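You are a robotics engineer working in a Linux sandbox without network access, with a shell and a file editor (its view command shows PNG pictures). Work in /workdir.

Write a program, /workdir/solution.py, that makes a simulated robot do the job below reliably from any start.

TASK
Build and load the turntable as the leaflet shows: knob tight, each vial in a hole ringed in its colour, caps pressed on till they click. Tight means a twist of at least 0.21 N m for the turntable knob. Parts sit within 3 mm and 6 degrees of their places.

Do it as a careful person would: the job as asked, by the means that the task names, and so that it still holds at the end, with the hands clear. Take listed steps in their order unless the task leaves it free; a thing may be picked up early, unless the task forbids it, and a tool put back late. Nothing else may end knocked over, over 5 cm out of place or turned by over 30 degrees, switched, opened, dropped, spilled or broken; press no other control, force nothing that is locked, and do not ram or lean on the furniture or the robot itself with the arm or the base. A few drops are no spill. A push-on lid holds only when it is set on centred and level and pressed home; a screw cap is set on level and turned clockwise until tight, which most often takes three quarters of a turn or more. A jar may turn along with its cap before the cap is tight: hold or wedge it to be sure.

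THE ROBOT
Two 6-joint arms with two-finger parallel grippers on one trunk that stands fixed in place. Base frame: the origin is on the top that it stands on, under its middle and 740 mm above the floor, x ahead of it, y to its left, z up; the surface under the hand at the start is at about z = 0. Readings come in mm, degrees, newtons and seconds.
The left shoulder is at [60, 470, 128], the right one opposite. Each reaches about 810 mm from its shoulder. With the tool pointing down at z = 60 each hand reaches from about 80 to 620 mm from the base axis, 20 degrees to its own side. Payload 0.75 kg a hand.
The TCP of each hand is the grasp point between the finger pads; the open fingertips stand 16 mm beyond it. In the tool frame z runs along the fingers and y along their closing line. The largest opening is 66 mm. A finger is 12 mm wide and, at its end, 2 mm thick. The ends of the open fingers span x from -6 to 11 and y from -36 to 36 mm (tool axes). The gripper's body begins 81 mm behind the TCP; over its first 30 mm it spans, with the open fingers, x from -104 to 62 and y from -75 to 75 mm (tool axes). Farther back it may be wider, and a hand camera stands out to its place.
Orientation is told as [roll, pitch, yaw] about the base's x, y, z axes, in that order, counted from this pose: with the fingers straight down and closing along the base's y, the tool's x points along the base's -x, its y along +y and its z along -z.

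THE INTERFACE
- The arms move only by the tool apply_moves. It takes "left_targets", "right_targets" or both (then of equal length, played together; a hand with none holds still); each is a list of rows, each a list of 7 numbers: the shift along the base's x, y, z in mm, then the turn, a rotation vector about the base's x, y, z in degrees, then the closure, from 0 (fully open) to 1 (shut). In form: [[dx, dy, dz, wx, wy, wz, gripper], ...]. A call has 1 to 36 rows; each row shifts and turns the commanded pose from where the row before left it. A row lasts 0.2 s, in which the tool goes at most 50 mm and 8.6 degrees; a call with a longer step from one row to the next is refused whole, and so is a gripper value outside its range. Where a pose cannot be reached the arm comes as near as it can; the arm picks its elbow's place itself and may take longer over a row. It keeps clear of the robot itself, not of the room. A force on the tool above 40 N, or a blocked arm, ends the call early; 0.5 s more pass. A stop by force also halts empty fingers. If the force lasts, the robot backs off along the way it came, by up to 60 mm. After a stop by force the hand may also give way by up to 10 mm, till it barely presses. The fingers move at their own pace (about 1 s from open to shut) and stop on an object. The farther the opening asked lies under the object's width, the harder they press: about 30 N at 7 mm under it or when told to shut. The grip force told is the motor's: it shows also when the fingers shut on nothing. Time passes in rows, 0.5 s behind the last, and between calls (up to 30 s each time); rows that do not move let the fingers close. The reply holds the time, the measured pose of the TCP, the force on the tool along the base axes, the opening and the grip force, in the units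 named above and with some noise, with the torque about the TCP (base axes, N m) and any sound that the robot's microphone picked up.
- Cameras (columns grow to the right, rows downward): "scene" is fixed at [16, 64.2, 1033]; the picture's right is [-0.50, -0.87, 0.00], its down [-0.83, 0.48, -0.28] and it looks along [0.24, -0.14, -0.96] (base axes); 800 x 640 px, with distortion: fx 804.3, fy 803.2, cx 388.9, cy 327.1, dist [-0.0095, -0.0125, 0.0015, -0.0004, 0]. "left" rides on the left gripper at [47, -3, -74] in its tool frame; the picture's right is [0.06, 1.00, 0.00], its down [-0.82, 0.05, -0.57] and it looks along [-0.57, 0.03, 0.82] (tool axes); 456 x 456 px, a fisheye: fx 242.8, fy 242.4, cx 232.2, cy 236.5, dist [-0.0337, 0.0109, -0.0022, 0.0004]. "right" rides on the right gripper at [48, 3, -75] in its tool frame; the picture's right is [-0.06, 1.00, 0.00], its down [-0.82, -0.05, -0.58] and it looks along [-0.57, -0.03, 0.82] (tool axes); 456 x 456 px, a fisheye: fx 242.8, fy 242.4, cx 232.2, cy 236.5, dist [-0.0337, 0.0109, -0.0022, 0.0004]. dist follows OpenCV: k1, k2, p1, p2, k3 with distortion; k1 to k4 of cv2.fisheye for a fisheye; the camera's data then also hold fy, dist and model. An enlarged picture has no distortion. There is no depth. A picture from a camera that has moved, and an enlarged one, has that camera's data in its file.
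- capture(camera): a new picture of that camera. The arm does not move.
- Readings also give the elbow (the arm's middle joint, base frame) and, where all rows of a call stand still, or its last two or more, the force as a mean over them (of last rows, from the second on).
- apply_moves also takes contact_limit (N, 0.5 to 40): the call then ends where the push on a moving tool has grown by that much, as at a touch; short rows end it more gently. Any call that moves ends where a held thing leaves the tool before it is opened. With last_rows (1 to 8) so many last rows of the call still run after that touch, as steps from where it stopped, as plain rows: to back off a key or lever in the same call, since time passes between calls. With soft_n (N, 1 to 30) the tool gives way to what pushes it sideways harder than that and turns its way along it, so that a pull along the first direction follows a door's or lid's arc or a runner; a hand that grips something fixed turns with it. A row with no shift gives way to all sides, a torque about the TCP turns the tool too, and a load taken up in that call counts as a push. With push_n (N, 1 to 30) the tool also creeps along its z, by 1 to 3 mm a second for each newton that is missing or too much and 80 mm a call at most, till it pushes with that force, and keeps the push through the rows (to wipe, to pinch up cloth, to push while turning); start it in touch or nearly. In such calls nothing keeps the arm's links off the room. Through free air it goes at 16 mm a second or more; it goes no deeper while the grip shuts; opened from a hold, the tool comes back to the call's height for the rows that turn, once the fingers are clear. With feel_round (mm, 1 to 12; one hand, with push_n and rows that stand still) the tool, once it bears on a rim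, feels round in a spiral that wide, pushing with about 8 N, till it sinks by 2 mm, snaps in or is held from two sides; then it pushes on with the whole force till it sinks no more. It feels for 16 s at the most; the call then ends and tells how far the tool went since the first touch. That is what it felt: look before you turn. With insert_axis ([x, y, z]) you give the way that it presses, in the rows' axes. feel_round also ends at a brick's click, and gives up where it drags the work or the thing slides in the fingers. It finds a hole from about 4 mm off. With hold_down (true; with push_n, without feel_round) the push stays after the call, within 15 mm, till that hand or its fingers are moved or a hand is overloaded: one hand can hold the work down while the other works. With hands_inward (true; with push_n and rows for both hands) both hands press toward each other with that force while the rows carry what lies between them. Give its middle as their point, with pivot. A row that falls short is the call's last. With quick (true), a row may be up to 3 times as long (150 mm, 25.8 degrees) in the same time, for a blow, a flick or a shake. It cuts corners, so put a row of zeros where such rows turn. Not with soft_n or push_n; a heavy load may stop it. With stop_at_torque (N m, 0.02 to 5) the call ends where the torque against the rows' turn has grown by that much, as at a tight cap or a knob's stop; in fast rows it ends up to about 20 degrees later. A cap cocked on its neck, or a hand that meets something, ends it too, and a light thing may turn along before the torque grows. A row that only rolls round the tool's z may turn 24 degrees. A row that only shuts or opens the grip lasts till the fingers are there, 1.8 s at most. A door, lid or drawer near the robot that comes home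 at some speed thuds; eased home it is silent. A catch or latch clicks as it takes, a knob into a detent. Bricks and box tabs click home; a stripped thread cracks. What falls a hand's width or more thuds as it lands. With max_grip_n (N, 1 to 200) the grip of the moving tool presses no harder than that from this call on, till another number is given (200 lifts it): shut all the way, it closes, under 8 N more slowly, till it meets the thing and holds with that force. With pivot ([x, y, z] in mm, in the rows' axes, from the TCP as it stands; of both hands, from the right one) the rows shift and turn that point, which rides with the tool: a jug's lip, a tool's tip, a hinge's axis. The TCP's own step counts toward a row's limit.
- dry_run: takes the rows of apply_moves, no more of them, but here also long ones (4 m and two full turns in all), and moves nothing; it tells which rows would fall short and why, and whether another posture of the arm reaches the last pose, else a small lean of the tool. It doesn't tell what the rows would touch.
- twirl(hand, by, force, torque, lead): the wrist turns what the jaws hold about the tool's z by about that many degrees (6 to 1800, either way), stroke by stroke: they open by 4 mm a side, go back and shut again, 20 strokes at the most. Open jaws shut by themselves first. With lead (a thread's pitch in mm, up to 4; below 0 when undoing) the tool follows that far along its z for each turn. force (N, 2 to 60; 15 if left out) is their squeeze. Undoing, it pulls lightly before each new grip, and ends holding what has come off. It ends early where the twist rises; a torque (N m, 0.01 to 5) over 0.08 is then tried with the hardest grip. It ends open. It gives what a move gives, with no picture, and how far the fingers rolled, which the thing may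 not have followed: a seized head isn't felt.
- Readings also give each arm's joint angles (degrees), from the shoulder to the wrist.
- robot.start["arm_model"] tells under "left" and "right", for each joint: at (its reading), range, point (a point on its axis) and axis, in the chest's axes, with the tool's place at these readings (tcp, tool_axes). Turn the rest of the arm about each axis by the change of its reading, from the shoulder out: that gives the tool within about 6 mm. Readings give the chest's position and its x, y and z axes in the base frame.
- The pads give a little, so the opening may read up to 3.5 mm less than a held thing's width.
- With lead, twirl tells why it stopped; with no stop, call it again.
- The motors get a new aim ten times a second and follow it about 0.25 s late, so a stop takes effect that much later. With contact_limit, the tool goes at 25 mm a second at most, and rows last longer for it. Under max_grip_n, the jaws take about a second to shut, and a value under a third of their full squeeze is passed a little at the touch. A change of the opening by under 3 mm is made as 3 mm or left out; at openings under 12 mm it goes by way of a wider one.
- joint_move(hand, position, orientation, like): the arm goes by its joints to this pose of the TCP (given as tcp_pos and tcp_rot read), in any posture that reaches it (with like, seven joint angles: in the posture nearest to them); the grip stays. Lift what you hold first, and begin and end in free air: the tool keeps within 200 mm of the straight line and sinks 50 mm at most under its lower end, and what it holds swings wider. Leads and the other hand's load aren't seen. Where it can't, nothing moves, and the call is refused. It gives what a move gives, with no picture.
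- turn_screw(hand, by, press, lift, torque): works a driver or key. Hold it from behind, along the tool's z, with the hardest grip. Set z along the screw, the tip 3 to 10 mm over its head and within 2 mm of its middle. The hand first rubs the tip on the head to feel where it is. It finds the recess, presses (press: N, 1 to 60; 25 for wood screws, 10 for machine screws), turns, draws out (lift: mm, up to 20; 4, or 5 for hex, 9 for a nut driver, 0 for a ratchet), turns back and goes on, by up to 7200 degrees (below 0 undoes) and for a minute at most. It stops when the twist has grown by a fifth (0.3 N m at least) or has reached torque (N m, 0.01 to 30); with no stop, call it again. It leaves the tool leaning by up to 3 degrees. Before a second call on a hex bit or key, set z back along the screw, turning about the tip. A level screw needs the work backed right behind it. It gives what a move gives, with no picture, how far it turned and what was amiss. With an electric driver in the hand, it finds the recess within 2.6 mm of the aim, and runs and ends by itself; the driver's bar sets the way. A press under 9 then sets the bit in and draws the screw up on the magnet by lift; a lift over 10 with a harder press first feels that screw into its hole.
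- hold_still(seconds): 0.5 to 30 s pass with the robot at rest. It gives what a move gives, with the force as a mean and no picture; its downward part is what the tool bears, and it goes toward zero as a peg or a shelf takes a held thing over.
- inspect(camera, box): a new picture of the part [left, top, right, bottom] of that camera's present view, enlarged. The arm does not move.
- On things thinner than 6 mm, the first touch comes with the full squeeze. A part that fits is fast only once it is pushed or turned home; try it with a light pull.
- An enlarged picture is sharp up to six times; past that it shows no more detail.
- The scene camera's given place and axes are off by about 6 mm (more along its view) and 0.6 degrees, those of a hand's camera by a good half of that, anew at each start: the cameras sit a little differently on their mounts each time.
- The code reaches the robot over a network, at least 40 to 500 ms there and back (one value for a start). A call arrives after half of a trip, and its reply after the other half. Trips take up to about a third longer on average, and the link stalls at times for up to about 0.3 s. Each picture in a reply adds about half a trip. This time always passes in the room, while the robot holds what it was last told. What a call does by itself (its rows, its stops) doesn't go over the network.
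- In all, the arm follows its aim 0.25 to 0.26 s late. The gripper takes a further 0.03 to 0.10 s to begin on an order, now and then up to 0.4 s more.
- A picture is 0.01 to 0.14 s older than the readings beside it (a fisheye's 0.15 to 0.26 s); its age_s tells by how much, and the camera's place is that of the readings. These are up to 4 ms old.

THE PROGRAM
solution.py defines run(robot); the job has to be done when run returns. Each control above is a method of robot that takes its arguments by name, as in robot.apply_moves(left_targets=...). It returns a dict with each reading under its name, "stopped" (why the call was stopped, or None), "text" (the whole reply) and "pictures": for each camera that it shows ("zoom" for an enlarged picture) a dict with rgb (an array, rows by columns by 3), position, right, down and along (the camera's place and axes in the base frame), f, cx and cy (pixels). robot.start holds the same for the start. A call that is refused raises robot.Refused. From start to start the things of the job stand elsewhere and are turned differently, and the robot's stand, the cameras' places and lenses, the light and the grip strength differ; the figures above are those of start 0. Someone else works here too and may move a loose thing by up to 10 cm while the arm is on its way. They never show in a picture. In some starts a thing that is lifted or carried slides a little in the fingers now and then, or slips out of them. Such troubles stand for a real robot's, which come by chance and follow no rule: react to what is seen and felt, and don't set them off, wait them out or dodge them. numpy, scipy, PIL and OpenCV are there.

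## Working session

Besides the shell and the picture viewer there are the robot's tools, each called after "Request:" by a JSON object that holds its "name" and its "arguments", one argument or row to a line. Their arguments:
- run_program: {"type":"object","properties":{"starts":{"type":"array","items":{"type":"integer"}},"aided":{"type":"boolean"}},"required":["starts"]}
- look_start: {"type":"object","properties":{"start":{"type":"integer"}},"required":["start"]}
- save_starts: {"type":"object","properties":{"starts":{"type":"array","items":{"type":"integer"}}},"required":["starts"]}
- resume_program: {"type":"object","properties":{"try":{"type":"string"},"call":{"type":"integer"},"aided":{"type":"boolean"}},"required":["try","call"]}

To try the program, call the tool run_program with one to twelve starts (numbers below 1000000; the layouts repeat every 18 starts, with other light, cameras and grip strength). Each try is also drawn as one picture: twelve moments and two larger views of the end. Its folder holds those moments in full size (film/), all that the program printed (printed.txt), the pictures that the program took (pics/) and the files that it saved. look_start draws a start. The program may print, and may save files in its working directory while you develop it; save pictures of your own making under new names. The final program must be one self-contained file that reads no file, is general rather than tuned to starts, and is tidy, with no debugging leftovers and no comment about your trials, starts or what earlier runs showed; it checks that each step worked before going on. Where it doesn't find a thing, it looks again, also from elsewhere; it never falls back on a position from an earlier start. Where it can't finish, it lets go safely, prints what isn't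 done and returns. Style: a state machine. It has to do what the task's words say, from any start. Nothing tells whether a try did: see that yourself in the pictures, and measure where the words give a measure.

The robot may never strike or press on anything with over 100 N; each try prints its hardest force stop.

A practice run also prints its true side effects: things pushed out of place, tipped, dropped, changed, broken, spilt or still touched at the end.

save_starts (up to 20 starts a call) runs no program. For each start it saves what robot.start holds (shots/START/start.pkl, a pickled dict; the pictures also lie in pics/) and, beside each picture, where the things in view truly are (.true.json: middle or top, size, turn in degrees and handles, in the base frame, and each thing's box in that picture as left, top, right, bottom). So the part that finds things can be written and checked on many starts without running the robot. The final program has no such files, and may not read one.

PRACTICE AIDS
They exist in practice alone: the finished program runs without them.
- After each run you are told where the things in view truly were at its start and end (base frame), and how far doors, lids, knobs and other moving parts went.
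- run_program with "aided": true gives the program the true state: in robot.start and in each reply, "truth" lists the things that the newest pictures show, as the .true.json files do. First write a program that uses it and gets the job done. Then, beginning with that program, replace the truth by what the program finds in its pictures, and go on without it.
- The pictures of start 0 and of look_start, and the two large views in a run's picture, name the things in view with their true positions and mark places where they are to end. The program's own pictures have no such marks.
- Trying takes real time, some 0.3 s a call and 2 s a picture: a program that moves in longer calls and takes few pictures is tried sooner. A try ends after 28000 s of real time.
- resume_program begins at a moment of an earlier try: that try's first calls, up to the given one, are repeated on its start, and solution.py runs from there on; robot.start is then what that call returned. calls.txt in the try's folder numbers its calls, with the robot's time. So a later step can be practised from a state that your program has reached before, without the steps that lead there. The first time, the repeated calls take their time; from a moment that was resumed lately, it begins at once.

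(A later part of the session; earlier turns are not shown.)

```bash
cd /workdir; cat src/b_vision.py
```

```text
# ---------------------------------------------------------------- pictures

# Corners of one finger in the tool frame, y counted outward from its pad.
FINGER = np.array([[7.9, 0, 16], [7.9, 1.5, 16], [-2.4, 0, 16], [-2.4, 1.5, 16], [21, 0, -36], [21, 19, -36],
                   [-13, 0, -55], [-13, 22, -55], [29, 0, -45], [29, 22, -45], [29, 0, -66], [29, 24, -66]])


class View:
    """A picture, white-balanced, with the pose of its camera."""

    def __init__(self, picture):
        self.camera = self.told = Pose(picture['position'], nearest_rotation(
            np.array([picture['right'], picture['down'], picture['along']], float).T))
        self.focal = np.array([picture['f'], picture.get('fy', picture['f'])], float)
        self.middle = np.array([picture['cx'], picture['cy']], float)
        self.model, self.dist = picture.get('model'), picture.get('dist')
        image = cv2.GaussianBlur(np.asarray(picture['rgb'], np.float32), (0, 0), .7)
        self.size = np.array(image.shape[1::-1])
        self.clear = np.ones(image.shape[:2], np.uint8)
        self.clear[[0, 1, -2, -1]] = self.clear[:, [0, 1, -2, -1]] = 0
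        if self.model == 'fisheye':
            pixels = np.dstack(np.meshgrid(*map(np.arange, self.size)))
            self.clear[norm((pixels - self.middle) / self.focal) > 1.02] = 0
        sample = image[::3, ::3].reshape(-1, 3)
        sample = sample[sample.mean(1) > .5 * np.percentile(sample.mean(1), 90)] + 1
        gain = np.ones(3, np.float32)
        for spread in (.45, .25, .15):
            colour = sample * gain
            grey = sample[np.ptp(colour, axis=1) < spread * colour.max(1)]
            if len(grey) > 200:
                gain = 1 / np.median(grey / grey.mean(1, keepdims=True), axis=0)
        self.gain, self.image, self.level = gain, image * gain, np.median(sample)

    @cached_property
    def edginess(self):
        return cv2.GaussianBlur(np.float32(steepness(self.image, 1.2).clip(0, .04)), (0, 0), 1)

    def copy(self):
        twin = copy(self)
        twin.clear = self.clear.copy()
        return twin

    def balance(self, gain):
        self.gain, self.image = gain, self.image * (gain / self.gain)

    def pixel(self, points):
        x = self.camera.inv(points)
        if self.model == 'fisheye':
            radius = norm(x[..., :2]) + 1e-9
            angle = np.arctan2(radius, x[..., 2])
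            plane = x[..., :2] * (angle * np.polyval([*self.dist[::-1], 1], angle ** 2) / radius)[..., None]
        else:
            plane = x[..., :2] / np.maximum(x[..., 2:], 1e-3)
            if self.model == 'radial':
                square = (plane ** 2).sum(-1, keepdims=True).clip(0, 1)
                plane = plane * (1 + square * (self.dist[0] + square * self.dist[1]))
        return np.clip(plane * self.focal + self.middle, -9000, 9000)

    def ray(self, pixel):
        plane = (np.asarray(pixel, float) - self.middle) / self.focal
        if self.model == 'fisheye':
            angle = radius = norm(plane) + 1e-9
            for _ in range(5):
                angle = radius / np.polyval([*self.dist[::-1], 1], angle ** 2)
            plane = plane * (np.tan(angle) / radius)[..., None]
        x = np.concatenate([plane, np.ones_like(plane[..., :1])], -1)
        return x / norm(x)[..., None] @ self.camera.R.T

    def ground(self, pixel, z):
        """Where the sight line through a pixel meets the level z."""
        ray = self.ray(pixel)
        return self.camera.p + ray * ((z - self.camera.p[2]) / np.minimum(ray[..., 2], -1e-3))[..., None]

    def scale(self, point):
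        """Pixels per mm at a point."""
        step = np.cross(point - self.camera.p, self.camera.R[:, 1])
        return norm(self.pixel(point + step / norm(step)) - self.pixel(point))

    def sample(self, pixels, image=None):
        image = self.image if image is None else image
        grid = np.asarray(pixels, np.float32)
        values = cv2.remap(image, grid.reshape(-1, grid.shape[-2], 2), None, cv2.INTER_LINEAR)
        return values.reshape(grid.shape[:-1] + image.shape[2:])

    def shows(self, points):
        return self.sample(self.pixel(np.atleast_2d(points)), self.clear) > 0

    def silhouette(self, points):
        """Mask of the convex body that the points span."""
        points = np.asarray(points, float)
        if self.model == 'fisheye' and len(points) < 20:
            share = np.linspace(0, 1, 6)[:, None, None, None]
            points = (points[:, None] * share + points[None] * (1 - share)).reshape(-1, 3)
        points = points[self.camera.inv(points)[:, 2] > 3]
        mask = np.zeros_like(self.clear)
        if len(points) > 2:
            cv2.fillConvexPoly(mask, cv2.convexHull(np.int32(self.pixel(points) * 8)), 1, shift=3)
        return mask

    def hide(self, points, margin=2):
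        kernel = np.ones((2 * margin + 1,) * 2, np.uint8)
        self.clear[cv2.dilate(self.silhouette(points), kernel) > 0] = 0

    def hide_fingers(self, tool, gap):
        for side in (-1, 1):
            corners = tool((FINGER + [0, gap / 2, 0]) * [1, side, 1])
            self.hide(corners[:8])
            self.hide(corners[4:])
        self.hide(tool([[x, y, z] for x in (-100, 0) for y in (-75, 75) for z in (-72, -80)]))

    def chart(self, middle, half, step, z):
        """The picture laid out on the level z (rows along x): colours, mask, points."""
        span = np.arange(-half, half + step / 2, step)
        points = flat(middle, z) + np.stack(np.broadcast_arrays(span[:, None], span[None], 0.0), -1)
        pixels = self.pixel(points)
        return self.sample(pixels), self.sample(pixels, self.clear) > 0, points


def hue_and_saturation(colours):
    colours = np.asarray(colours, np.float32)
    hue = cv2.cvtColor(colours.reshape(-1, 1, 3), cv2.COLOR_RGB2HSV)[:, 0, 0].reshape(colours.shape[:-1])
    return (hue + 60) % 360 - 60, np.ptp(colours, axis=-1) / (colours.max(-1) + 25)


def has_colour(colours, name, least=.22):
    hue, saturation = hue_and_saturation(colours)
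    return (hue >= HUES[name][0]) & (hue < HUES[name][1]) & (saturation > least)


# ---------------------------------------------------------------- shapes
# A shape maps the camera's place (in the part's frame) to rows of edge samples:
# point, tangent, direction in which the tint falls off, tint.

def edges(points, tangents, outward, tint):
    return np.hstack(np.broadcast_arrays(points, tangents, outward, np.array(TINT[tint], float)))


def circle(radius, z, tint, angles, middle=(0, 0, 0)):
    return edges(polar(radius, angles, z) + flat(middle), polar(1, angles + np.pi / 2), polar(1, angles), tint)


def facing(eye, width, count):
    """Angles of an arc that faces the eye."""
    return np.arctan2(eye[1], eye[0]) + np.linspace(-width, width, count)


def flanks(radius, low, high, tint, eye, count=10):
    """The two straight edges of a cylinder's outline."""
    if norm(eye[:2]) < 1.3 * radius:
        return np.zeros((0, 12))
    angles = np.repeat(facing(eye, np.arccos(radius / norm(eye[:2])), 2), count)
    heights = np.tile(np.linspace(low, high, count), 2)
    return edges(polar(radius, angles, heights), UP, polar(1, angles), tint)


def outline(profile, tint, eye, count):
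    """The curved edges of the outline of a convex turned body; profile: (radius, z), from the top down."""
    corners = np.array([(0, profile[0][1]), *profile, (0, profile[-1][1])], float)
    normals = np.diff(corners, axis=0)[:, ::-1] * [-1, 1]
    normals /= norm(normals)[:, None]
    sight = np.c_[polar(1, around(count)) @ eye, np.full(count, eye[2])]
    shown = ((sight[:, None] - corners[1:]) * normals).sum(2) > 0
    index, face = np.nonzero(shown[:, :-1] != shown[:, 1:])
    angles, (radius, z), (out, up) = around(count)[index], corners[face + 1].T, (normals[face] + normals[face + 1]).T
    return edges(polar(radius, angles, z), polar(1, angles + np.pi / 2), polar(out, angles, up), tint)


def end_circle(radius, z, tint, eye, count):
    """A circle on the top of a part, or under its foot (z = 0), if the eye sees that end."""
    shown = (eye[2] - z if z else -eye[2]) > .15 * norm(eye)
    return circle(radius, z, tint, around(count))[:count * shown]


def arrow(start, end, half_width):
    corners = np.array([[start[0], -half_width, start[1]], [end, 0, start[1]], [start[0], half_width, start[1]]])
    rows = []
    for a, b in zip(corners, np.roll(corners, -1, 0)):
        along = (b - a) / norm(b - a)
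        rows.append(edges(a + np.linspace(.25, .75, 6)[:, None] * (b - a), along, np.cross(along, UP), 'red'))
    return np.vstack(rows)


def base_rim(eye):
    return outline([(80.2, BASE_TOP), (81.75, BASE_TOP - 1.6), (81.75, BASE_TOP - 6.4)], 'dark', eye, 128)


def base_shape(eye):
    rim = base_rim(eye)
    rim[:, :2] *= np.tile([1.0028, .9995, .9984, .9995], 32)[:, None]       # the rim has 32 corners
    return np.vstack([rim, arrow((72.0, BASE_TOP), 80.3, 6.0)])


def plate_shape(colours, mounted=False):
    """The arrow, the rings and the blank holes; over the dark base, only the near edge of a hole shows well."""
    def shape(eye):
        rows = [arrow((34.0, PLATE_THICK), 42.0, 6.0)]
        for index, colour in enumerate(colours):
            middle = hole_place(index)
            angles = facing(eye - middle, 1.3, 14) if mounted and not colour else around(32)
            rows.append(circle(RING_R if colour else HOLE_R, PLATE_THICK, colour or 'dark', angles, middle))
        return np.vstack(rows)
    return shape


def spacer_shape(eye):
    return np.vstack([outline([(7, 16), (7, 0)], 'spacer', eye, 48), flanks(7, 2, 14, 'spacer', eye, 8),
                      end_circle(3.5, 16, 'dark', eye, 24), end_circle(3.5, 0, 'dark', eye, 24)])


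def knob_shape(eye):
    return np.vstack([outline([(15.3, 16), (15.75, 15.2), (15.75, 5)], 'knob', eye, 40),
                      end_circle(4.3, 16, 'dark', eye, 40), end_circle(9, 0, 'plain', eye, 40)])


def cap_shape(eye):
    return circle(4.55, HEIGHT['cap'], 'red', around(40))


def vial_shape(colour):
    def shape(eye):
        low, high = around(48)[polar(1, around(48)) @ eye > 10.25], facing(eye, 1.2, 16)
        return np.vstack([edges(polar(10.25, low, 13.5), polar(1, low + np.pi / 2), -UP, colour),
                          edges(polar(7.7, high, 36), polar(1, high + np.pi / 2), polar(-.6, high, 1), colour),
                          flanks(10.3, 15, 30, colour, eye)])
    return shape


def corner_shape(side):
    """A lower corner of the leaflet; side: 1 for the left one, -1 for the right."""
    run, slope = np.linspace(8, 170, 28)[:, None], np.array([np.cos(LEAFLET_SLOPE), 0, np.sin(LEAFLET_SLOPE)])
    rows = np.vstack([edges(run * [0, -side, 0], EYE[1], -slope, 'light'),
                      edges(run * slope, slope, side * EYE[1], 'light')])
    return lambda eye: rows


SHAPES = dict(spacer=spacer_shape, knob=knob_shape, cap=cap_shape, **{c: vial_shape(c) for c in VIALS})


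def whole_shape(kind, eye):
    """All the edges of a small part, also the faint ones, from any side."""
    if kind == 'cap':
        ends = ((4.55, 12.7, 'red'), (9.3, 12.7, 'plain'), (10.15, 0, 'plain'), (8.9, 0, 'plain'))
        arc = facing(eye, 1.0, 16 * (norm(eye[:2]) > abs(eye[2])))
        groove = [edges(polar(10.15, arc, GROOVE + .3 * side), polar(1, arc + np.pi / 2), -side * UP, 'light')
                  for side in (-1, 1)]
        return np.vstack([outline([(9.3, 12.7), (10.15, 12), (10.15, 0)], 'plain', eye, 32), *groove,
                          flanks(10.15, 2, 10, 'plain', eye, 6)] + [end_circle(*end, eye, 28) for end in ends])
    if kind == 'knob':
        boss, side_on = outline([(9, 4), (9, 0)], 'knob', eye, 40), int(norm(eye[:2]) > 3 * abs(eye[2]))
        return np.vstack([outline([(15.2, 16), (16.1, 15), (16.1, 5.1), (15.2, 4.1)], 'knob', eye, 40),
                          flanks(16.1, 6, 14, 'knob', eye, 6), end_circle(4.3, 16, 'dark', eye, 40),
                          end_circle(9, 0, 'plain', eye, 40)]
                         + [boss[boss[:, 2] < 1], flanks(9, .7, 2.5, 'knob', eye, 5)] * side_on)
    glass = [flanks(10, 3, 11, 'plain', eye, 6), flanks(7.3, 38, 44, 'plain', eye, 6)]
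    return np.vstack([SHAPES[kind](eye)] + glass * (kind in VIALS))


def resting_shape(kind, posture):
    pose = resting(kind, posture)

    def shape(eye):
        points, tangents, outward, tints = np.hsplit(whole_shape(kind, pose.inv(eye)), 4)
        return np.hstack([pose(points), tangents @ pose.R.T, outward @ pose.R.T, tints])
    return shape


def body(kind, pose, low=0.0, high=None, radius=None):
    """Points on the two rims of a part, or of a slice of it."""
    heights = np.array([[low], [HEIGHT[kind] if high is None else high]])
    return pose(polar(radius or RADIUS[kind], around(16), heights).reshape(-1, 3))


# ---------------------------------------------------------------- fitting

@dataclass
class Fit:
    pose: Pose
    share: float        # of the edge samples in view, the share that found its edge
    count: int          # edge samples in view
    firmness: np.ndarray = None     # inverse covariance of the pose's shifts and turns


def find_edges(view, rows, pose, reach):
    """For each edge sample: the pixel of the best edge near it, its normal, seen?, found?"""
    points = pose(rows[:, :3])
    pixels = view.pixel(points)
    along = view.pixel(points + .05 * rows[:, 3:6] @ pose.R.T) - pixels
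    outward = view.pixel(points + .05 * rows[:, 6:9] @ pose.R.T) - pixels
    along /= norm(along)[:, None] + 1e-12
    normals = along[:, ::-1] * [1, -1]
    normals *= np.where((normals * outward).sum(1) < 0, -1, 1)[:, None]
    steps = np.arange(-np.ceil(reach) - 1.5, np.ceil(reach) + 1.6, .5)
    line = pixels[:, None] + steps[:, None] * normals[:, None]
    colours = sum(view.sample(line + k * along[:, None]) for k in (-1, 0, 1)) / 3
    clear = view.sample(line, view.clear) > 0
    change = colours[:, :-4] - colours[:, 4:]
    tinted = np.where(rows[:, 9:].any(1)[:, None], 4 * (change * rows[:, None, 9:]).sum(2), np.inf)
    fall = np.minimum(.58 * norm(change), tinted) * (clear[:, :-4] & clear[:, 4:])
    steps = steps[2:-2]
    best = (fall * np.exp(-.4 * (steps / reach) ** 2))[:, 1:-1].argmax(1) + 1
    index = np.arange(len(rows))
    before, peak, after = (fall[index, best + k] for k in (-1, 0, 1))
    offset = steps[best] + .5 * np.clip(.5 * (before - after) / np.minimum(before - 2 * peak + after, -1e-6), -1, 1)
    seen = clear[:, clear.shape[1] // 2]
    brightness = colours[index, best + 2].max(1)
    found = seen & (peak > .045 * brightness + 2.5) & (peak >= .98 * np.maximum(before, after))
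    return pixels + offset[:, None] * normals, normals, seen, found


def fit_shape(view, shape, guess, spread, reach, axes=EYE):
    """Fit a shape to the edges in a view.

    spread: how far the pose may lie from the guess (3 shifts, 3 turns in degrees, along
    `axes`).  reach: how far (mm) from the guess the first search for edges goes.
    """
    weight = 1 / (np.array(spread, float) * [1, 1, 1, DEG, DEG, DEG]) ** 2
    scale = view.scale(guess.p)
    finest = max(1.5, .5 * scale)
    reaches = [finest] * 2
    while reaches[0] < reach * scale:
        reaches.insert(0, reaches[0] * 1.5)
    pose = guess
    for reach in reaches:
        rows = shape(pose.inv(view.camera.p))
        targets, normals, seen, found = find_edges(view, rows, pose, reach)
        if found.sum() < 6:
            return Fit(pose, 0.0, int(seen.sum()))
        for width in (.6, .4, .3):
            points = pose(rows[found, :3])
            pixels = view.pixel(points)
            miss = ((targets[found] - pixels) * normals[found]).sum(1)
            slope = np.stack([((view.pixel(points + .01 * axis) - pixels) * normals[found]).sum(1) / .01
                              for axis in EYE], 1)
            jacobian = np.hstack([slope @ axes, np.cross(points - pose.p, slope) @ axes])
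            trust = 1 / (1 + (miss / (width * reach)) ** 2) ** 2 / (.4 * reach) ** 2
            drift = np.r_[(pose.p - guess.p) @ axes, rot_vector(pose.R @ guess.R.T) @ axes]
            step = np.linalg.solve(jacobian.T * trust @ jacobian + np.diag(weight),
                                   jacobian.T @ (trust * miss) - weight * drift)
            pose = Pose(pose.p + axes @ step[:3], rot(axes @ step[3:]) @ pose.R)
    share = (np.abs(miss) < .6 * finest).sum() / max(seen.sum(), 1)
    return Fit(pose, share, int(seen.sum()), jacobian.T * trust @ jacobian)


# ---------------------------------------------------------------- finding the two discs

def disc_peaks(values, mask, step, inner, outer, count=3):
    """Chart cells where the mean of the values in one ring most exceeds that in another."""
    span = np.arange(-int(outer[1] / step), int(outer[1] / step) + 1) * step
    distance = np.hypot(span[:, None], span[None])
    mask = mask.astype(np.float32)
    means, shares = [], []
    for low, high in (inner, outer):
        kernel = ((distance >= low) & (distance < high)).astype(np.float32)
        total, share = (cv2.filter2D(a, -1, kernel / kernel.sum(), borderType=cv2.BORDER_CONSTANT)
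                        for a in (values.astype(np.float32) * mask, mask))
        means.append(total / (share + 1e-3))
        shares.append(share)
    score = (means[0] - means[1]) * (shares[0] > .6) * (shares[1] > .45)
    for _ in range(count):
        cell = np.unravel_index(score.argmax(), score.shape)
        if score[cell] <= 0:
            return
        yield cell
        cv2.circle(score, (int(cell[1]), int(cell[0])), int(25 / step), 0, -1)


def arrow_angle(view, pose, radius, z):
    """Direction of the red arrow on a disc, in the disc's frame; None if none shows."""
    angles = around(360)
    points = pose(polar(radius + np.array([[-1.5], [0], [1.5]]), angles, z))
    red = (has_colour(view.sample(view.pixel(points)), 'red', .3) & view.shows(points)).sum(0)
    near = sum(np.roll(red, k) for k in range(-5, 6))
    if near.max() < 6:
        return None
    peak = angles[near.argmax()]
    offsets = wrap(angles - peak)
    return peak + np.average(offsets, weights=red * (np.abs(offsets) < 12 * DEG))


def search_base(view, middle, half, slack):
    """The base anywhere within `half` of a point; slack: the camera's doubt in degrees."""
    colours, mask, points = view.chart(middle, half + 100, 3.0, BASE_TOP)
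    dark = -np.log(colours.max(2) + 20)
    for cell in disc_peaks(dark, mask, 3.0, (50, 78), (88, 104)):
        spread = [20, 20, 3 * slack, slack, slack, .01]
        fit = fit_shape(view, base_rim, Pose(flat(points[cell])), spread, 14)
        angle = arrow_angle(view, fit.pose, 75, BASE_TOP) if fit.share > .7 and fit.count > 65 else None
        if angle is not None:
            fit = fit_shape(view, base_shape, fit.pose @ Pose(R=rot_z(angle)), [20, 20, 20, 9, 9, 5], 1.5)
            if fit.share > .7:
                return fit
    return None


def ring_colours(view, pose):
    """The colour of the ring round each of the eight holes (None for none), or None if unsure."""
    names = []
    for index in range(8):
        points = pose(hole_place(index) + polar(14, around(24)))
        colours = view.sample(view.pixel(points))[view.shows(points)]
        if len(colours) < 8:
            return None
        votes = {name: has_colour(colours, name, .16).mean() for name in VIALS}
        best = max(votes, key=votes.get)
        names.append(best if votes[best] > .4 else None)
    return names


def search_plate(view, middle, half, slack, z=0.0, colours=None):
    """The plate anywhere within `half` of a point: (fit, ring colours) or None."""
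    chart, mask, points = view.chart(middle, half + 100, 2.0, z + PLATE_THICK)
    tinted = sum(has_colour(chart, name) for name in VIALS)
    rings = np.array([hole_place(index) + polar(14, around(10)) for index in range(8)]).reshape(-1, 3)
    turns = np.array([rings @ rot_z(angle).T for angle in around(72)[:9]])
    shifts = np.array(list(itertools.product(np.arange(-9, 10, 3.0), np.arange(-9, 10, 3.0), [0])))
    vivid = cv2.GaussianBlur(np.float32(sum(has_colour(view.image, name) for name in VIALS)), (0, 0), 1)
    spread = [20, 20, 3 * slack, slack, slack, 10]
    for cell in disc_peaks(tinted, mask, 2.0, (46, 78), (84, 100)):
        places = flat(points[cell], z) + shifts
        score = view.sample(view.pixel(places[:, None, None] + turns), vivid).mean(2)
        place, turn = np.unravel_index(score.argmax(), score.shape)
        pose = Pose(places[place], rot_z(turn * 5 * DEG))
        for reach in (9, 5, 2.5)[slack < 9:]:
            names = ring_colours(view, pose)
            if names and sum(map(bool, names)) > 3:
                pose = fit_shape(view, lambda eye: plate_shape(names)(eye)[18:], pose, spread, reach).pose
        angle = arrow_angle(view, pose, 37, PLATE_THICK)
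        if angle is None:
            continue
        pose = pose @ Pose(R=rot_z(round(angle / (np.pi / 4)) * np.pi / 4))
        names = colours or ring_colours(view, pose)
        if names and sorted(filter(None, names)) == sorted(VIALS * 2):
            fit = fit_shape(view, plate_shape(names), pose, [20, 20, 20, 9, 9, 5], 2.5)
            if fit.share > .6 and fit.count > 130:
                return fit, names
    return None


# ---------------------------------------------------------------- finding everything else

def search_leaflet(view, base):
    """The middle of the leaflet's lower edge, x pointing behind it: the nearest long straight edge."""
    depth, width = np.arange(96, 350, 2.0), np.arange(-480, 481, 5.0)
    grid = np.stack(np.broadcast_arrays(depth[:, None], width[None], 0.0), -1)
    found = []
    for angle in np.radians(np.arange(-20, 20.1, .5)):
        frame = Pose(flat(base), rot_z(angle))
        pixels = view.pixel(frame(grid))
        grey, clear = np.log(view.sample(pixels).mean(2) + 10), view.sample(pixels, view.clear)
        step = cv2.blur((grey[2:] - grey[:-2]) * clear[2:] * clear[:-2], (3, 1))
        support = np.maximum(*(cv2.blur(np.float32(sign * step > .035), (84, 1), borderType=cv2.BORDER_CONSTANT)
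                               for sign in (1, -1)))
        found.append((np.sort(support.max(1))[-4:].sum(), frame, support))
    _, frame, support = max(found, key=lambda entry: entry[0])
    rows = np.flatnonzero(support.max(1) > .6)
    if not len(rows):
        return None
    row = rows[0] + support[rows[0]:rows[0] + 3].max(1).argmax()
    return frame @ Pose([depth[row + 1], width[support[row] > support[row].max() - .02].mean(), 0])


# The coloured piece of each small part: colour, from z, to z, radius.
MARKS = dict(spacer=('spacer', 0, 16, 7), knob=('knob', 3, 16, 15.5), cap=('red', 12.7, 12.7, 4.55),
             **{colour: (colour, 12, 29, 10.25) for colour in VIALS})


def blobs(mask):
    """The convex masks of the patches in a mask, with their middles."""
    for contour in cv2.findContours(mask, cv2.RETR_EXTERNAL, cv2.CHAIN_APPROX_SIMPLE)[0]:
        hull = cv2.convexHull(contour)
        moments = cv2.moments(hull)
        if moments['m00'] >= 8:
            middle = np.array([moments['m10'], moments['m01']]) / moments['m00']
            yield cv2.fillConvexPoly(np.zeros_like(mask), hull, 1), middle


def colour_mask(view, colour):
    return np.uint8(has_colour(view.image, colour, .26)) & view.clear


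def steepness(image, blur):
    """The relative change of a picture's colour per pixel."""
    return norm(norm(np.stack(np.gradient(np.log(cv2.GaussianBlur(image, (0, 0), blur) + 20), axis=(0, 1)), -1)))


def grey_mask(view):
    """The sharp edges of things that are neither coloured nor dark."""
    slope = steepness(view.image, .8)
    other = (hue_and_saturation(view.image)[1] > .3) | (view.image.max(2) < .4 * view.level) | (view.clear == 0)
    sharp = np.uint8(slope > max(.055, 4 * np.median(slope))) & ~cv2.dilate(np.uint8(other), np.ones((7, 7)))
    return cv2.morphologyEx(sharp, cv2.MORPH_CLOSE, np.ones((5, 5)))


def search_parts(view, kind):
    """Parts of one kind that stand upright on the bare table: (pose, likeness)."""
    colour, low, high, radius = MARKS[kind]
    for patch, middle in blobs(colour_mask(view, colour)):
        pose = Pose(flat(view.ground(middle, (low + high) / 2)))
        if view.scale(pose.p) < .6 or view.ray(middle)[2] > -.25:
            continue
        model = view.silhouette(body(kind, pose, low, high, radius))
        overlap = (patch & model).sum() / max((patch | model).sum(), 1)
        if overlap < .4 or patch.sum() > 1.35 * model.sum() or (model & view.clear).sum() < .97 * model.sum():
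            continue
        fit = fit_shape(view, SHAPES[kind], pose, [5, 5, .1, .01, .01, .01], 3)
        whole = view.silhouette(body(kind, fit.pose))
        border = cv2.dilate(whole, np.ones((13, 13))) - cv2.dilate(whole, np.ones((7, 7)))
        colours = view.image[(border & view.clear) > 0]
        bare = (hue_and_saturation(colours)[1] < .16) & (colours.max(1) > .5 * view.level)
        if fit.share > .35 and len(bare) and bare.mean() > .55:
            yield fit.pose, (overlap + fit.share) / 2 * bare.mean()


def search_hints(view, kind):
    """The pixels of patches that may be a part of one kind, however it lies."""
    colour, low, high, radius = MARKS[kind]
    sizes = [(colour_mask(view, colour), radius * max(2 * radius, high - low) * 2)]
    for mask, area in sizes + [(grey_mask(view), 330)] * (kind == 'cap'):
        for patch, middle in blobs(mask):
            scale = view.scale(view.ground(middle, 10))
            if scale > .7 and view.ray(middle)[2] < -.45 and .3 < patch.sum() / scale ** 2 / area < 2.6:
                yield middle


def fit_resting(view, kind, posture, spot):
    """Fit a part that rests some millimetres from a spot."""
    shape, spread = resting_shape(kind, posture), [5, 5, .8, .01, .01, 15 if posture == LYING else .01]
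    shifts = np.array(list(itertools.product(range(-9, 10), range(-9, 10), [0])))
    points = spot(shape(spot.inv(view.camera.p))[:, :3])
    shift = shifts[view.sample(view.pixel(points + shifts[:, None]), view.edginess).mean(1).argmax()]
    return max(fit_shape(view, shape, spot, spread, 4), fit_shape(view, shape, spot.shifted(shift), spread, 1.2),
               key=lambda fit: fit.share)


def recognise(view, kind, point, level):
    """How the part that shows at a point rests on a level: (fit of the spot under it, posture)."""
    ways = [(UPRIGHT, 0)] + [(INVERTED, 0)] * (kind != 'spacer')
    ways += [(LYING, yaw) for yaw in around(20)[:10 if kind == 'spacer' else 20]]
    fits = []
    for posture, yaw in ways:
        spot = flat(view.ground(view.pixel(point), level + middle_height(kind, posture)), level)
        fits.append((fit_resting(view, kind, posture, Pose(spot, rot_z(yaw))), posture))
    return max(fits, key=lambda entry: entry[0].share * min(1, entry[0].count / 40))


def search_wood(view):
    """Points on the vial rack, or on anything else that is large and wooden."""
    colours, mask, points = view.chart(view.camera.p, 240, 4.0, 18.0)
    wood = cv2.morphologyEx(np.uint8(has_colour(colours, 'spacer') & mask), cv2.MORPH_CLOSE, np.ones((3, 3)))
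    contours = [cv2.convexHull(c) for c in cv2.findContours(wood, cv2.RETR_EXTERNAL, cv2.CHAIN_APPROX_SIMPLE)[0]
                if cv2.contourArea(c) > 130]
    wood = cv2.erode(cv2.drawContours(np.zeros_like(wood), contours, -1, 1, -1), np.ones((3, 3)))
    return points[wood > 0]
```

```bash
cd /workdir; cat src/e_world.py src/f_plan.py
```

```text
# ---------------------------------------------------------------- what is where

NEEDED = dict(spacer=3, plate=1, knob=1, cap=6, **dict.fromkeys(VIALS, 2))
CERTAIN = 2.0                           # the likeness of a part that was examined closely
PATIENCE = 9                            # troubles with one place, after which it is given up
TABLE = np.array([[x, y, 0.0] for x in range(-30, 650, 50) for y in range(-560, 420, 50) if x < 480 or y < 250])
BORDER, CLUTTER_TOP = 385.0, 125.0      # so far left of the leaflet's middle, a neighbour's things begin
WALL = 210.0                            # and so far behind its lower edge, the wall
MAST_FOOT, MAST_AXIS, MAST_R = np.array([0, 0, 66.0]), np.array([-.317, 0, .948]), 33.0       # the robot's trunk

# Balls that cover the hand, in the tool frame: x, y, z, radius (a finger's y counts from its pad).
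FINGER_BALLS = np.array([[-1, 1, 15, 1.2], [7, 1, 15, 1.2], [-3, 2, 7, 2], [8, 2, 7, 2], [-5, 3.5, -3, 3.5],
                         [9, 3.5, -3, 3.5], [-9, 6, -18, 6], [11, 6, -18, 6], [-13, 10, -38, 10],
                         [17, 10, -38, 10], [-15, 11, -58, 12], [18, 11, -58, 12]], float)
BODY_BALLS = np.array([[x, y, -95, 17] for x in (-16, 16) for y in (-62, -30, 0, 30, 62)]
                      + [[50, 0, -82, 16], [-55, 0, -122, 26], [-82, 0, -118, 30], [0, 0, -140, 42],
                         [0, 0, -200, 42]], float)


@dataclass(eq=False)
class Part:
    kind: str
    pose: Pose              # of the spot under its middle
    likeness: float = 1.0
    posture: int = UPRIGHT
    failures: int = 0

    def __post_init__(self):
        if self.kind != 'plate' and self.posture != LYING:
            self.pose = Pose(self.pose.p)

    @property
    def middle(self):
        return self.pose(UP * middle_height(self.kind, self.posture))

    @property
    def propped(self):
        """Whether the part is the plate, and rests on something else than the table."""
        return self.kind == 'plate' and (self.pose.p[2] > 3 or self.pose.tilt > 2.5 * DEG)

    def posts(self):
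        """Upright cylinders that cover the part: x, y, radius, top."""
        radius, height, (x, y, z) = RADIUS[self.kind], HEIGHT[self.kind], self.pose.p
        if self.posture == LYING:
            points = self.pose(np.linspace(-1, 1, 4)[:, None] * [max(0, height / 2 - .7 * radius), 0, 0])
            return [[x, y, 1.1 * radius, z + 2 * radius] for x, y, _ in points]
        rim = z + PLATE_THICK + DISC_R * np.sin(self.pose.tilt)
        return [[x, y, radius, z + height]] + [[x, y, DISC_R, rim]] * (self.kind == 'plate')


@dataclass(eq=False)
class Slot:
    """A place on the turntable: what belongs there, and where, in the turntable's frame."""
    kind: str
    place: np.ndarray
    name: str
    begun: bool = False     # the part is there, but not yet fast
    filled: bool = False
    failures: int = 0

    @property
    def given_up(self):
        return self.failures >= PATIENCE


def part_balls(kind, posture):
    """Balls that cover a part, in the frame of the spot under it."""
    if kind == 'plate':
        return np.c_[np.vstack([polar(DISC_R - 4, around(24), 4), polar(45, around(12), 4)]), np.full(36, 4)]
    return np.c_[body(kind, resting(kind, posture), 4, HEIGHT[kind] - 4, RADIUS[kind] - 4)[::2], np.full(16, 4)]


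def hand_balls(gap):
    fingers = [(FINGER_BALLS + [0, gap / 2, 0, 0]) * [1, side, 1, 1] for side in (-1, 1)]
    return np.vstack(fingers + [BODY_BALLS])


class World:
    """Where things were last seen, and how far a hand is from them."""

    def __init__(self, shoulders):
        self.base = self.leaflet = self.colours = self.last_seen = None
        self.leaflet_doubt = 15.0
        self.parts, self.slots, self.wood = [], [], set()
        self.phantoms = []      # parts that seemed to be there, but that the fingers did not find
        self.fixed = [[0, 0, 44, 70]]
        for x, y, _ in shoulders:
            self.fixed += [[x, y, 105, 14], [x, y, 66, 160]]

    def of_kind(self, kind):
        return [part for part in self.parts if part.kind == kind]

    def seat(self, slot):
        return self.base @ Pose(slot.place)

    def lay_out(self):
        """List the turntable's places in the order of the leaflet."""
        holes = [(index, colour, hole_place(index)) for index, colour in enumerate(self.colours) if colour]
        self.slots = [Slot('spacer', pin_place(index), f'spacer {index + 1}') for index in range(3)]
        self.slots += [Slot('plate', UP * PLATE_SEAT, 'hole plate'), Slot('knob', UP * (PLATE_SEAT + HUB_TOP), 'knob')]
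        self.slots += [Slot(colour, flat(place, BASE_TOP), f'vial in hole {index + 1}') for index, colour, place in holes]
        self.slots += [Slot('cap', flat(place, CAP_SEAT), f'cap in hole {index + 1}') for index, _, place in holes]

    def has(self, kind):
        return any(slot.filled and slot.kind == kind for slot in self.slots)

    def next_slot(self):
        """The next place to fill.  Only a vial or a cap that was given up may be passed over."""
        for slot in self.slots:
            below = [s for s in self.slots if s.kind in VIALS and norm((s.place - slot.place)[:2]) < 1]
            if slot.filled or (slot.kind == 'cap' and not below[0].filled):
                continue
            if not slot.given_up:
                return slot
            if not below:
                break
        return None

    def lacking(self):
        """The kinds of which fewer loose parts are known than are still needed."""
        return [kind for kind in NEEDED if len(self.of_kind(kind))
                < sum(slot.kind == kind and not (slot.begun or slot.filled or slot.given_up) for slot in self.slots)]

    def off_limits(self, point, eye=None):
        """Whether a point is the neighbour's, or lies under the leaflet, or behind it as seen from an eye."""
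        if self.leaflet is None:
            return False
        line = self.leaflet.inv(np.linspace(point, point if eye is None else eye, 40))
        return line[0, 0] > WALL - 20 or line[0, 1] > BORDER - 15 or self.leaflet_gap(line).min() < 0

    def leaflet_gap(self, points):
        """How far points (in the leaflet's frame) are from the leaflet, or from the neighbour's."""
        depth, across, z = np.moveaxis(points, -1, 0)
        beside = np.minimum(np.abs(across) - LEAFLET_HALF, BORDER - across)
        before = z * np.cos(LEAFLET_SLOPE + DEG) - depth * np.sin(LEAFLET_SLOPE + DEG)
        return np.max([beside, before, z - LEAFLET_TOP], axis=0) - self.leaflet_doubt

    def level(self, point, margin=0.0):
        """The height of the table or the disc that is under a point."""
        discs = [(self.base, PLATE_SEAT + PLATE_THICK if self.has('plate') else BASE_TOP)]
        discs += [(part.pose, PLATE_THICK) for part in self.of_kind('plate')]
        return max([top for disc, top in discs if disc and norm((point - disc.p)[:2]) < DISC_R + margin], default=0.0)

    def on_disc(self, point):
        return self.level(point, 5) > 0

    def note(self, kind, pose, likeness):
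        """Enter a part that was seen, or bring its entry up to date."""
        for part in self.of_kind(kind):
            if norm(part.pose.p - pose.p) < 2 * RADIUS[kind] + 4:
                if likeness > part.likeness - .15:
                    part.pose, part.likeness = pose, max(likeness, part.likeness)
                return
        self.parts.append(Part(kind, pose, likeness))

    def lose(self, part):
        self.parts = [other for other in self.parts if other is not part]
        self.last_seen = flat(part.pose.p)

    def free_spots(self, kind, near, without=None):
        """Places on the table with room for a part and the fingers, the nearest to a point first."""
        grid = np.array([[x, y, 0.0] for x in range(130, 460, 25) for y in range(-420, 330, 25)])
        posts = self.posts(without)
        room = (norm(grid[:, None, :2] - posts[:, :2]) - posts[:, 2]).min(1)
        if self.leaflet is not None:
            local = self.leaflet.inv(grid)
            room = np.min([room, -local[:, 0], BORDER - 30 - local[:, 1]], axis=0)
        grid = grid[room > (DISC_R + 12 if kind == 'plate' else RADIUS[kind] + 35)]
        return [Pose(point) for point in grid[norm(grid - flat(near)).argsort()]]

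    def posts(self, without=None):
        """Everything but the leaflet as upright cylinders (x, y, radius, top), leaving out a part or slot."""
        posts = self.fixed + [[x, y, 9, 24] for x, y in self.wood]
        posts += [post for part in self.parts if part is not without for post in part.posts()]
        if self.base is None:
            return np.array(posts, float)
        x, y, _ = self.base.p
        if not isinstance(without, Slot):
            posts.append([x, y, DISC_R, PLATE_SEAT + PLATE_THICK if self.has('plate') else BASE_TOP])
        elif without.kind in ('plate', 'knob'):
            return np.array(posts, float)
        posts += [[x, y, 8, 40], [x, y, 4, SPINDLE_TOP]]
        for slot in self.slots:
            x, y, z = self.seat(slot).p
            if isinstance(without, Slot) and norm((slot.place - without.place)[:2]) < 1:
                continue
            if slot.kind == 'spacer':
                posts.append([x, y, 3, PIN_TOP])
            if slot.filled or slot.begun:
                posts.append([x, y, RADIUS[slot.kind], z + HEIGHT[slot.kind]])
        return np.array(posts, float)

    def posts_round(self, part):
        """The posts that may be in the way of a hand that takes a part: not those that it rests on."""
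        posts = self.posts(part)
        return posts[posts[:, 3] > part.pose.p[2]]

    def clearance(self, tools, balls, posts):
        """For each tool pose, the smallest gap between the balls and anything but the table."""
        points = np.array([tool(balls[:, :3]) for tool in tools])
        middle = points.reshape(-1, 3).mean(0)
        posts = posts[norm(posts[:, :2] - middle[:2]) - posts[:, 2] < norm(points - middle).max() + 80]
        side = norm(points[..., None, :2] - posts[:, :2]) - posts[:, 2]
        above = points[..., None, 2] - posts[:, 3]
        gaps = np.where((side > 0) & (above > 0), np.hypot(side, above), np.maximum(side, above))
        gaps = np.minimum(gaps.min(2, initial=80), norm(np.cross(points - MAST_FOOT, MAST_AXIS)) - MAST_R)
        if self.leaflet is not None:
            local = self.leaflet.inv(points)
            clutter = np.maximum(BORDER - local[..., 1], local[..., 2] - CLUTTER_TOP)
            gaps = np.min([gaps, self.leaflet_gap(local), clutter, self.leaflet.p[0] + WALL - points[..., 0]], axis=0)
        return (gaps - balls[:, 3]).min(1)


# ---------------------------------------------------------------- planning

LEANS = np.radians([0, 10, 19, 27, 34, 40, -10, -19])
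GRIP_HEIGHT = dict(spacer=10.0, knob=11.0, cap=9.0, plate=12.0, **dict.fromkeys(VIALS, 29.0))
HOVER = 45.0                            # the hand looks at a part from this far above its grasp
LEAVE = 38.0                            # and must be able to rise this far from where it puts one
BRUSH = 15.0                            # what it costs that the hand may brush past something
OPEN, LOOSE = 16.0, 8.0                 # the fingers' opening beyond a part's width, to take it and to leave it


def tool_axes(yaw, lean):
    return rot_z(yaw) @ rot([0, -lean, 0]) @ DOWN


def grasp(kind, lean):
    """The tool's pose in the frame of the part that it holds."""
    axes = tool_axes(0, lean)
    return Pose(UP * GRIP_HEIGHT[kind] - axes @ [0 if kind == 'knob' else 2.5, 0, 10], axes)


def low_grasp(kind, posture, yaw, lean, height):
    """The tool's pose over the spot of a fallen part, the pads at a height along the part."""
    axes = tool_axes(yaw, lean)
    tool = Pose(resting(kind, posture)(UP * height) - axes @ [2.5, 0, 12], axes)
    return tool.raised(max(0, 1.5 - tool(FINGER)[:, 2].min()))


def turning_grasps(kind, posture):
    """Grasps with which the hand clears the table both before and after a quarter turn of the part."""
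    return [low_grasp(kind, posture, yaw * DEG, lean * DEG, GRIP_HEIGHT[kind])
            for yaw, lean in ((0, -40), (0, -35), (180, 50), (180, 55))]


def stance_cost(world, arm, tool, gap, posts, rise, least=1.0):
    """How awkward a tool pose is, with the way up from it; infinite where it will not do."""
    if not (arm.reaches(tool) and arm.reaches(tool.raised(rise))):
        return np.inf
    room = world.clearance([tool.raised(h) for h in np.linspace(0, rise, 4)], hand_balls(gap), posts).min()
    q, cramp = arm.joints(tool), arm.cramp(tool)
    if room < least or cramp > 9:
        return np.inf
    posture = (q[5] / 2) ** 2 + q[3] ** 2 + (max(0, 35 - q[2] / DEG) / 15) ** 2
    return (max(0, 14 - room) / 4) ** 2 + BRUSH * (room < 1) + posture + 2 * cramp


@dataclass
class Plan:
    """One hand's way to take a part."""
    cost: float
    arm: Arm
    hand: Pose                  # the tool, in the frame of the spot under the part
    width: float                # of the part between the fingers
    posture: int = UPRIGHT      # in which the part is to be put down
    after: Pose = Pose()        # the frame that will then be the spot under it
    play: float = OPEN          # the fingers' opening beyond the width
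    least: float = 1.0          # the room that the hand must have; under 0 it may brush past things

    def rate(self, world, spot, posts, rise):
        return stance_cost(world, self.arm, spot @ self.hand, self.width + self.play, posts, rise, self.least)


def best_first(ways):
    return sorted((plan for plan in ways if np.isfinite(plan.cost)), key=lambda plan: plan.cost)


def spun(index):
    return Pose(R=rot_z(around(24)[index]))


def spins(world, arm, goal, hand, gap, posts, rise):
    """The cost of a grasp at a pose, for each of 24 turns about the upright."""
    return np.array([stance_cost(world, arm, goal @ spun(index) @ hand, gap, posts, rise) for index in range(24)])


def plans(world, arms, part, goal, slot=None):
    """The ways to bring an upright part to a goal with one grasp."""
    kind, width, found = part.kind, 2 * RADIUS[part.kind], []
    posts_here, posts_there = world.posts_round(part), world.posts(slot or part)
    for arm, lean in itertools.product(arms, [0] if slot and kind == 'knob' else LEANS):
        if max(norm((pose.p - arm.chain.shoulder)[:2]) for pose in (part.pose, goal)) > 600 + 200 * abs(lean):
            continue
        hand = grasp(kind, lean)
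        take = spins(world, arm, part.pose, hand, width + OPEN, posts_here, HOVER)
        if np.isfinite(take.min()):
            put = spins(world, arm, goal, hand, width + LOOSE, posts_there, LEAVE)
            costs = take + (put if slot and kind == 'plate' else put.min()) + (lean / (20 * DEG)) ** 2
            found.append(Plan(costs.min(), arm, spun(costs.argmin()) @ hand, width))
    return best_first(found)


def salvage_plans(world, arms, part):
    """The ways to take a fallen or hemmed-in part: to turn it a quarter toward upright, or just to get it clear."""
    kind, posture, width, posts = part.kind, part.posture, 2 * RADIUS[part.kind], world.posts_round(part)
    after = resting(kind, posture) @ resting(kind, posture - 1).inv
    turns = {UPRIGHT: [], LYING: [0, 12] if kind == 'spacer' else [0], INVERTED: range(24)}[posture]
    grasps = [(0, spun(turn) @ hand, width, posture - 1, spun(turn) @ after)
              for turn in turns for hand in turning_grasps(kind, posture)]
    for turn, lean in itertools.product(range(0, 24, 6 if posture == LYING else 1), LEANS):
        hand = low_grasp(kind, posture, around(24)[turn], lean, HEIGHT[kind] / 2)
        by_its_ends = posture == LYING and turn % 12
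        grasps.append((7 + (lean / (30 * DEG)) ** 2, hand, HEIGHT[kind] if by_its_ends else width, posture, Pose()))
    ways = [Plan(extra + 4 * (play < OPEN), arm, *details, play, -3.5)
            for arm, play, (extra, *details) in itertools.product(arms, (OPEN, LOOSE), grasps)]
    for plan in ways:
        plan.cost += plan.rate(world, part.pose, posts, HOVER)
    return best_first(ways)


def stances(world, arms, slot):
    """The ways to get the fingers round a part that stands in its place."""
    found, posts, width = [], world.posts(slot), 2 * RADIUS[slot.kind]
    for arm, lean in itertools.product(arms, [0] if slot.kind == 'knob' else LEANS):
        hand = grasp(slot.kind, lean)
        costs = spins(world, arm, world.seat(slot), hand, width + LOOSE, posts, LEAVE) + (lean / (20 * DEG)) ** 2
        found.append(Plan(costs.min(), arm, spun(costs.argmin()) @ hand, width))
    return best_first(found)


def within_reach(arm, tool):
    """The pose itself, or the first one toward the shoulder that the arm reaches."""
    inward = -polar(8, arm.heading(tool.p))
    for _ in range(30):
        if arm.reaches(tool, 0):
            break
        tool = tool.shifted(inward)
    return tool


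def route(world, arm, target, balls):
    """The lowest clear way to a tool pose, as a list of joint angles."""
    start, posts = arm.tool, world.posts()
    ends = world.clearance([start, target], balls, posts)
    best = (-np.inf, None)
    for detour, level in itertools.product((0, 150), (0, 100, 135, 175, 230, 300)):
        corners = [within_reach(arm, tool.raised(max(0, level - tool.p[2]))) for tool in (start, target)]
        middle = [arm.joints(tool) for tool in corners]
        if detour:
            half = arm.pose(np.mean(middle, 0))
            middle.insert(1, arm.joints(half.shifted(-polar(detour, arm.heading(half.p)))))
        path = (arm.line(corners[0])[:-1] + middle + arm.line(target, corners[1])) if level or detour else middle[1:]
        tools = [arm.pose(q) for a, b in zip([arm.q] + path, path)
                 for q in np.linspace(a, b, 2 + int(norm(b - a) / (3 * DEG)))[1:]]
        away = np.array([[norm(tool.p - end.p) for end in (start, target)] for tool in tools])
        needed = np.minimum(22, (ends - 2 + .12 * away).min(1))
        lowest = np.array([(tool(balls[:, :3])[:, 2] - balls[:, 3]).min() for tool in tools])
        spare = min((world.clearance(tools, balls, posts) - needed).min(), (lowest - np.minimum(25, .2 * away.min(1))).min())
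        if spare >= 0:
            return path
        best = max(best, (spare, path), key=lambda entry: entry[0])
    return best[1]


def viewpoint(world, arm, point, distance, balls, roll=0.0, lean=0.0, aside=(38.0, 0.0)):
    """A tool pose that shows a point above the fingers, as near the wished roll and lean as can be."""
    posts, options = world.posts(), []
    for turn, tip, further in itertools.product(np.radians(np.arange(-150, 151, 15)), LEANS, (0, 40)):
        cost = ((turn - roll) / (45 * DEG)) ** 2 + ((tip - lean) / (15 * DEG)) ** 2 + further / 30
        options.append((cost, turn, tip, further))
    for _, turn, tip, further in sorted(options):
        axes = tool_axes(arm.heading(point) + turn, tip)
        tool = Pose(point - axes @ [*aside, distance + further], axes)
        if arm.reaches(tool) and arm.cramp(tool) < 1 and world.clearance([tool], balls, posts)[0] > 28:
            return tool
    return None
```

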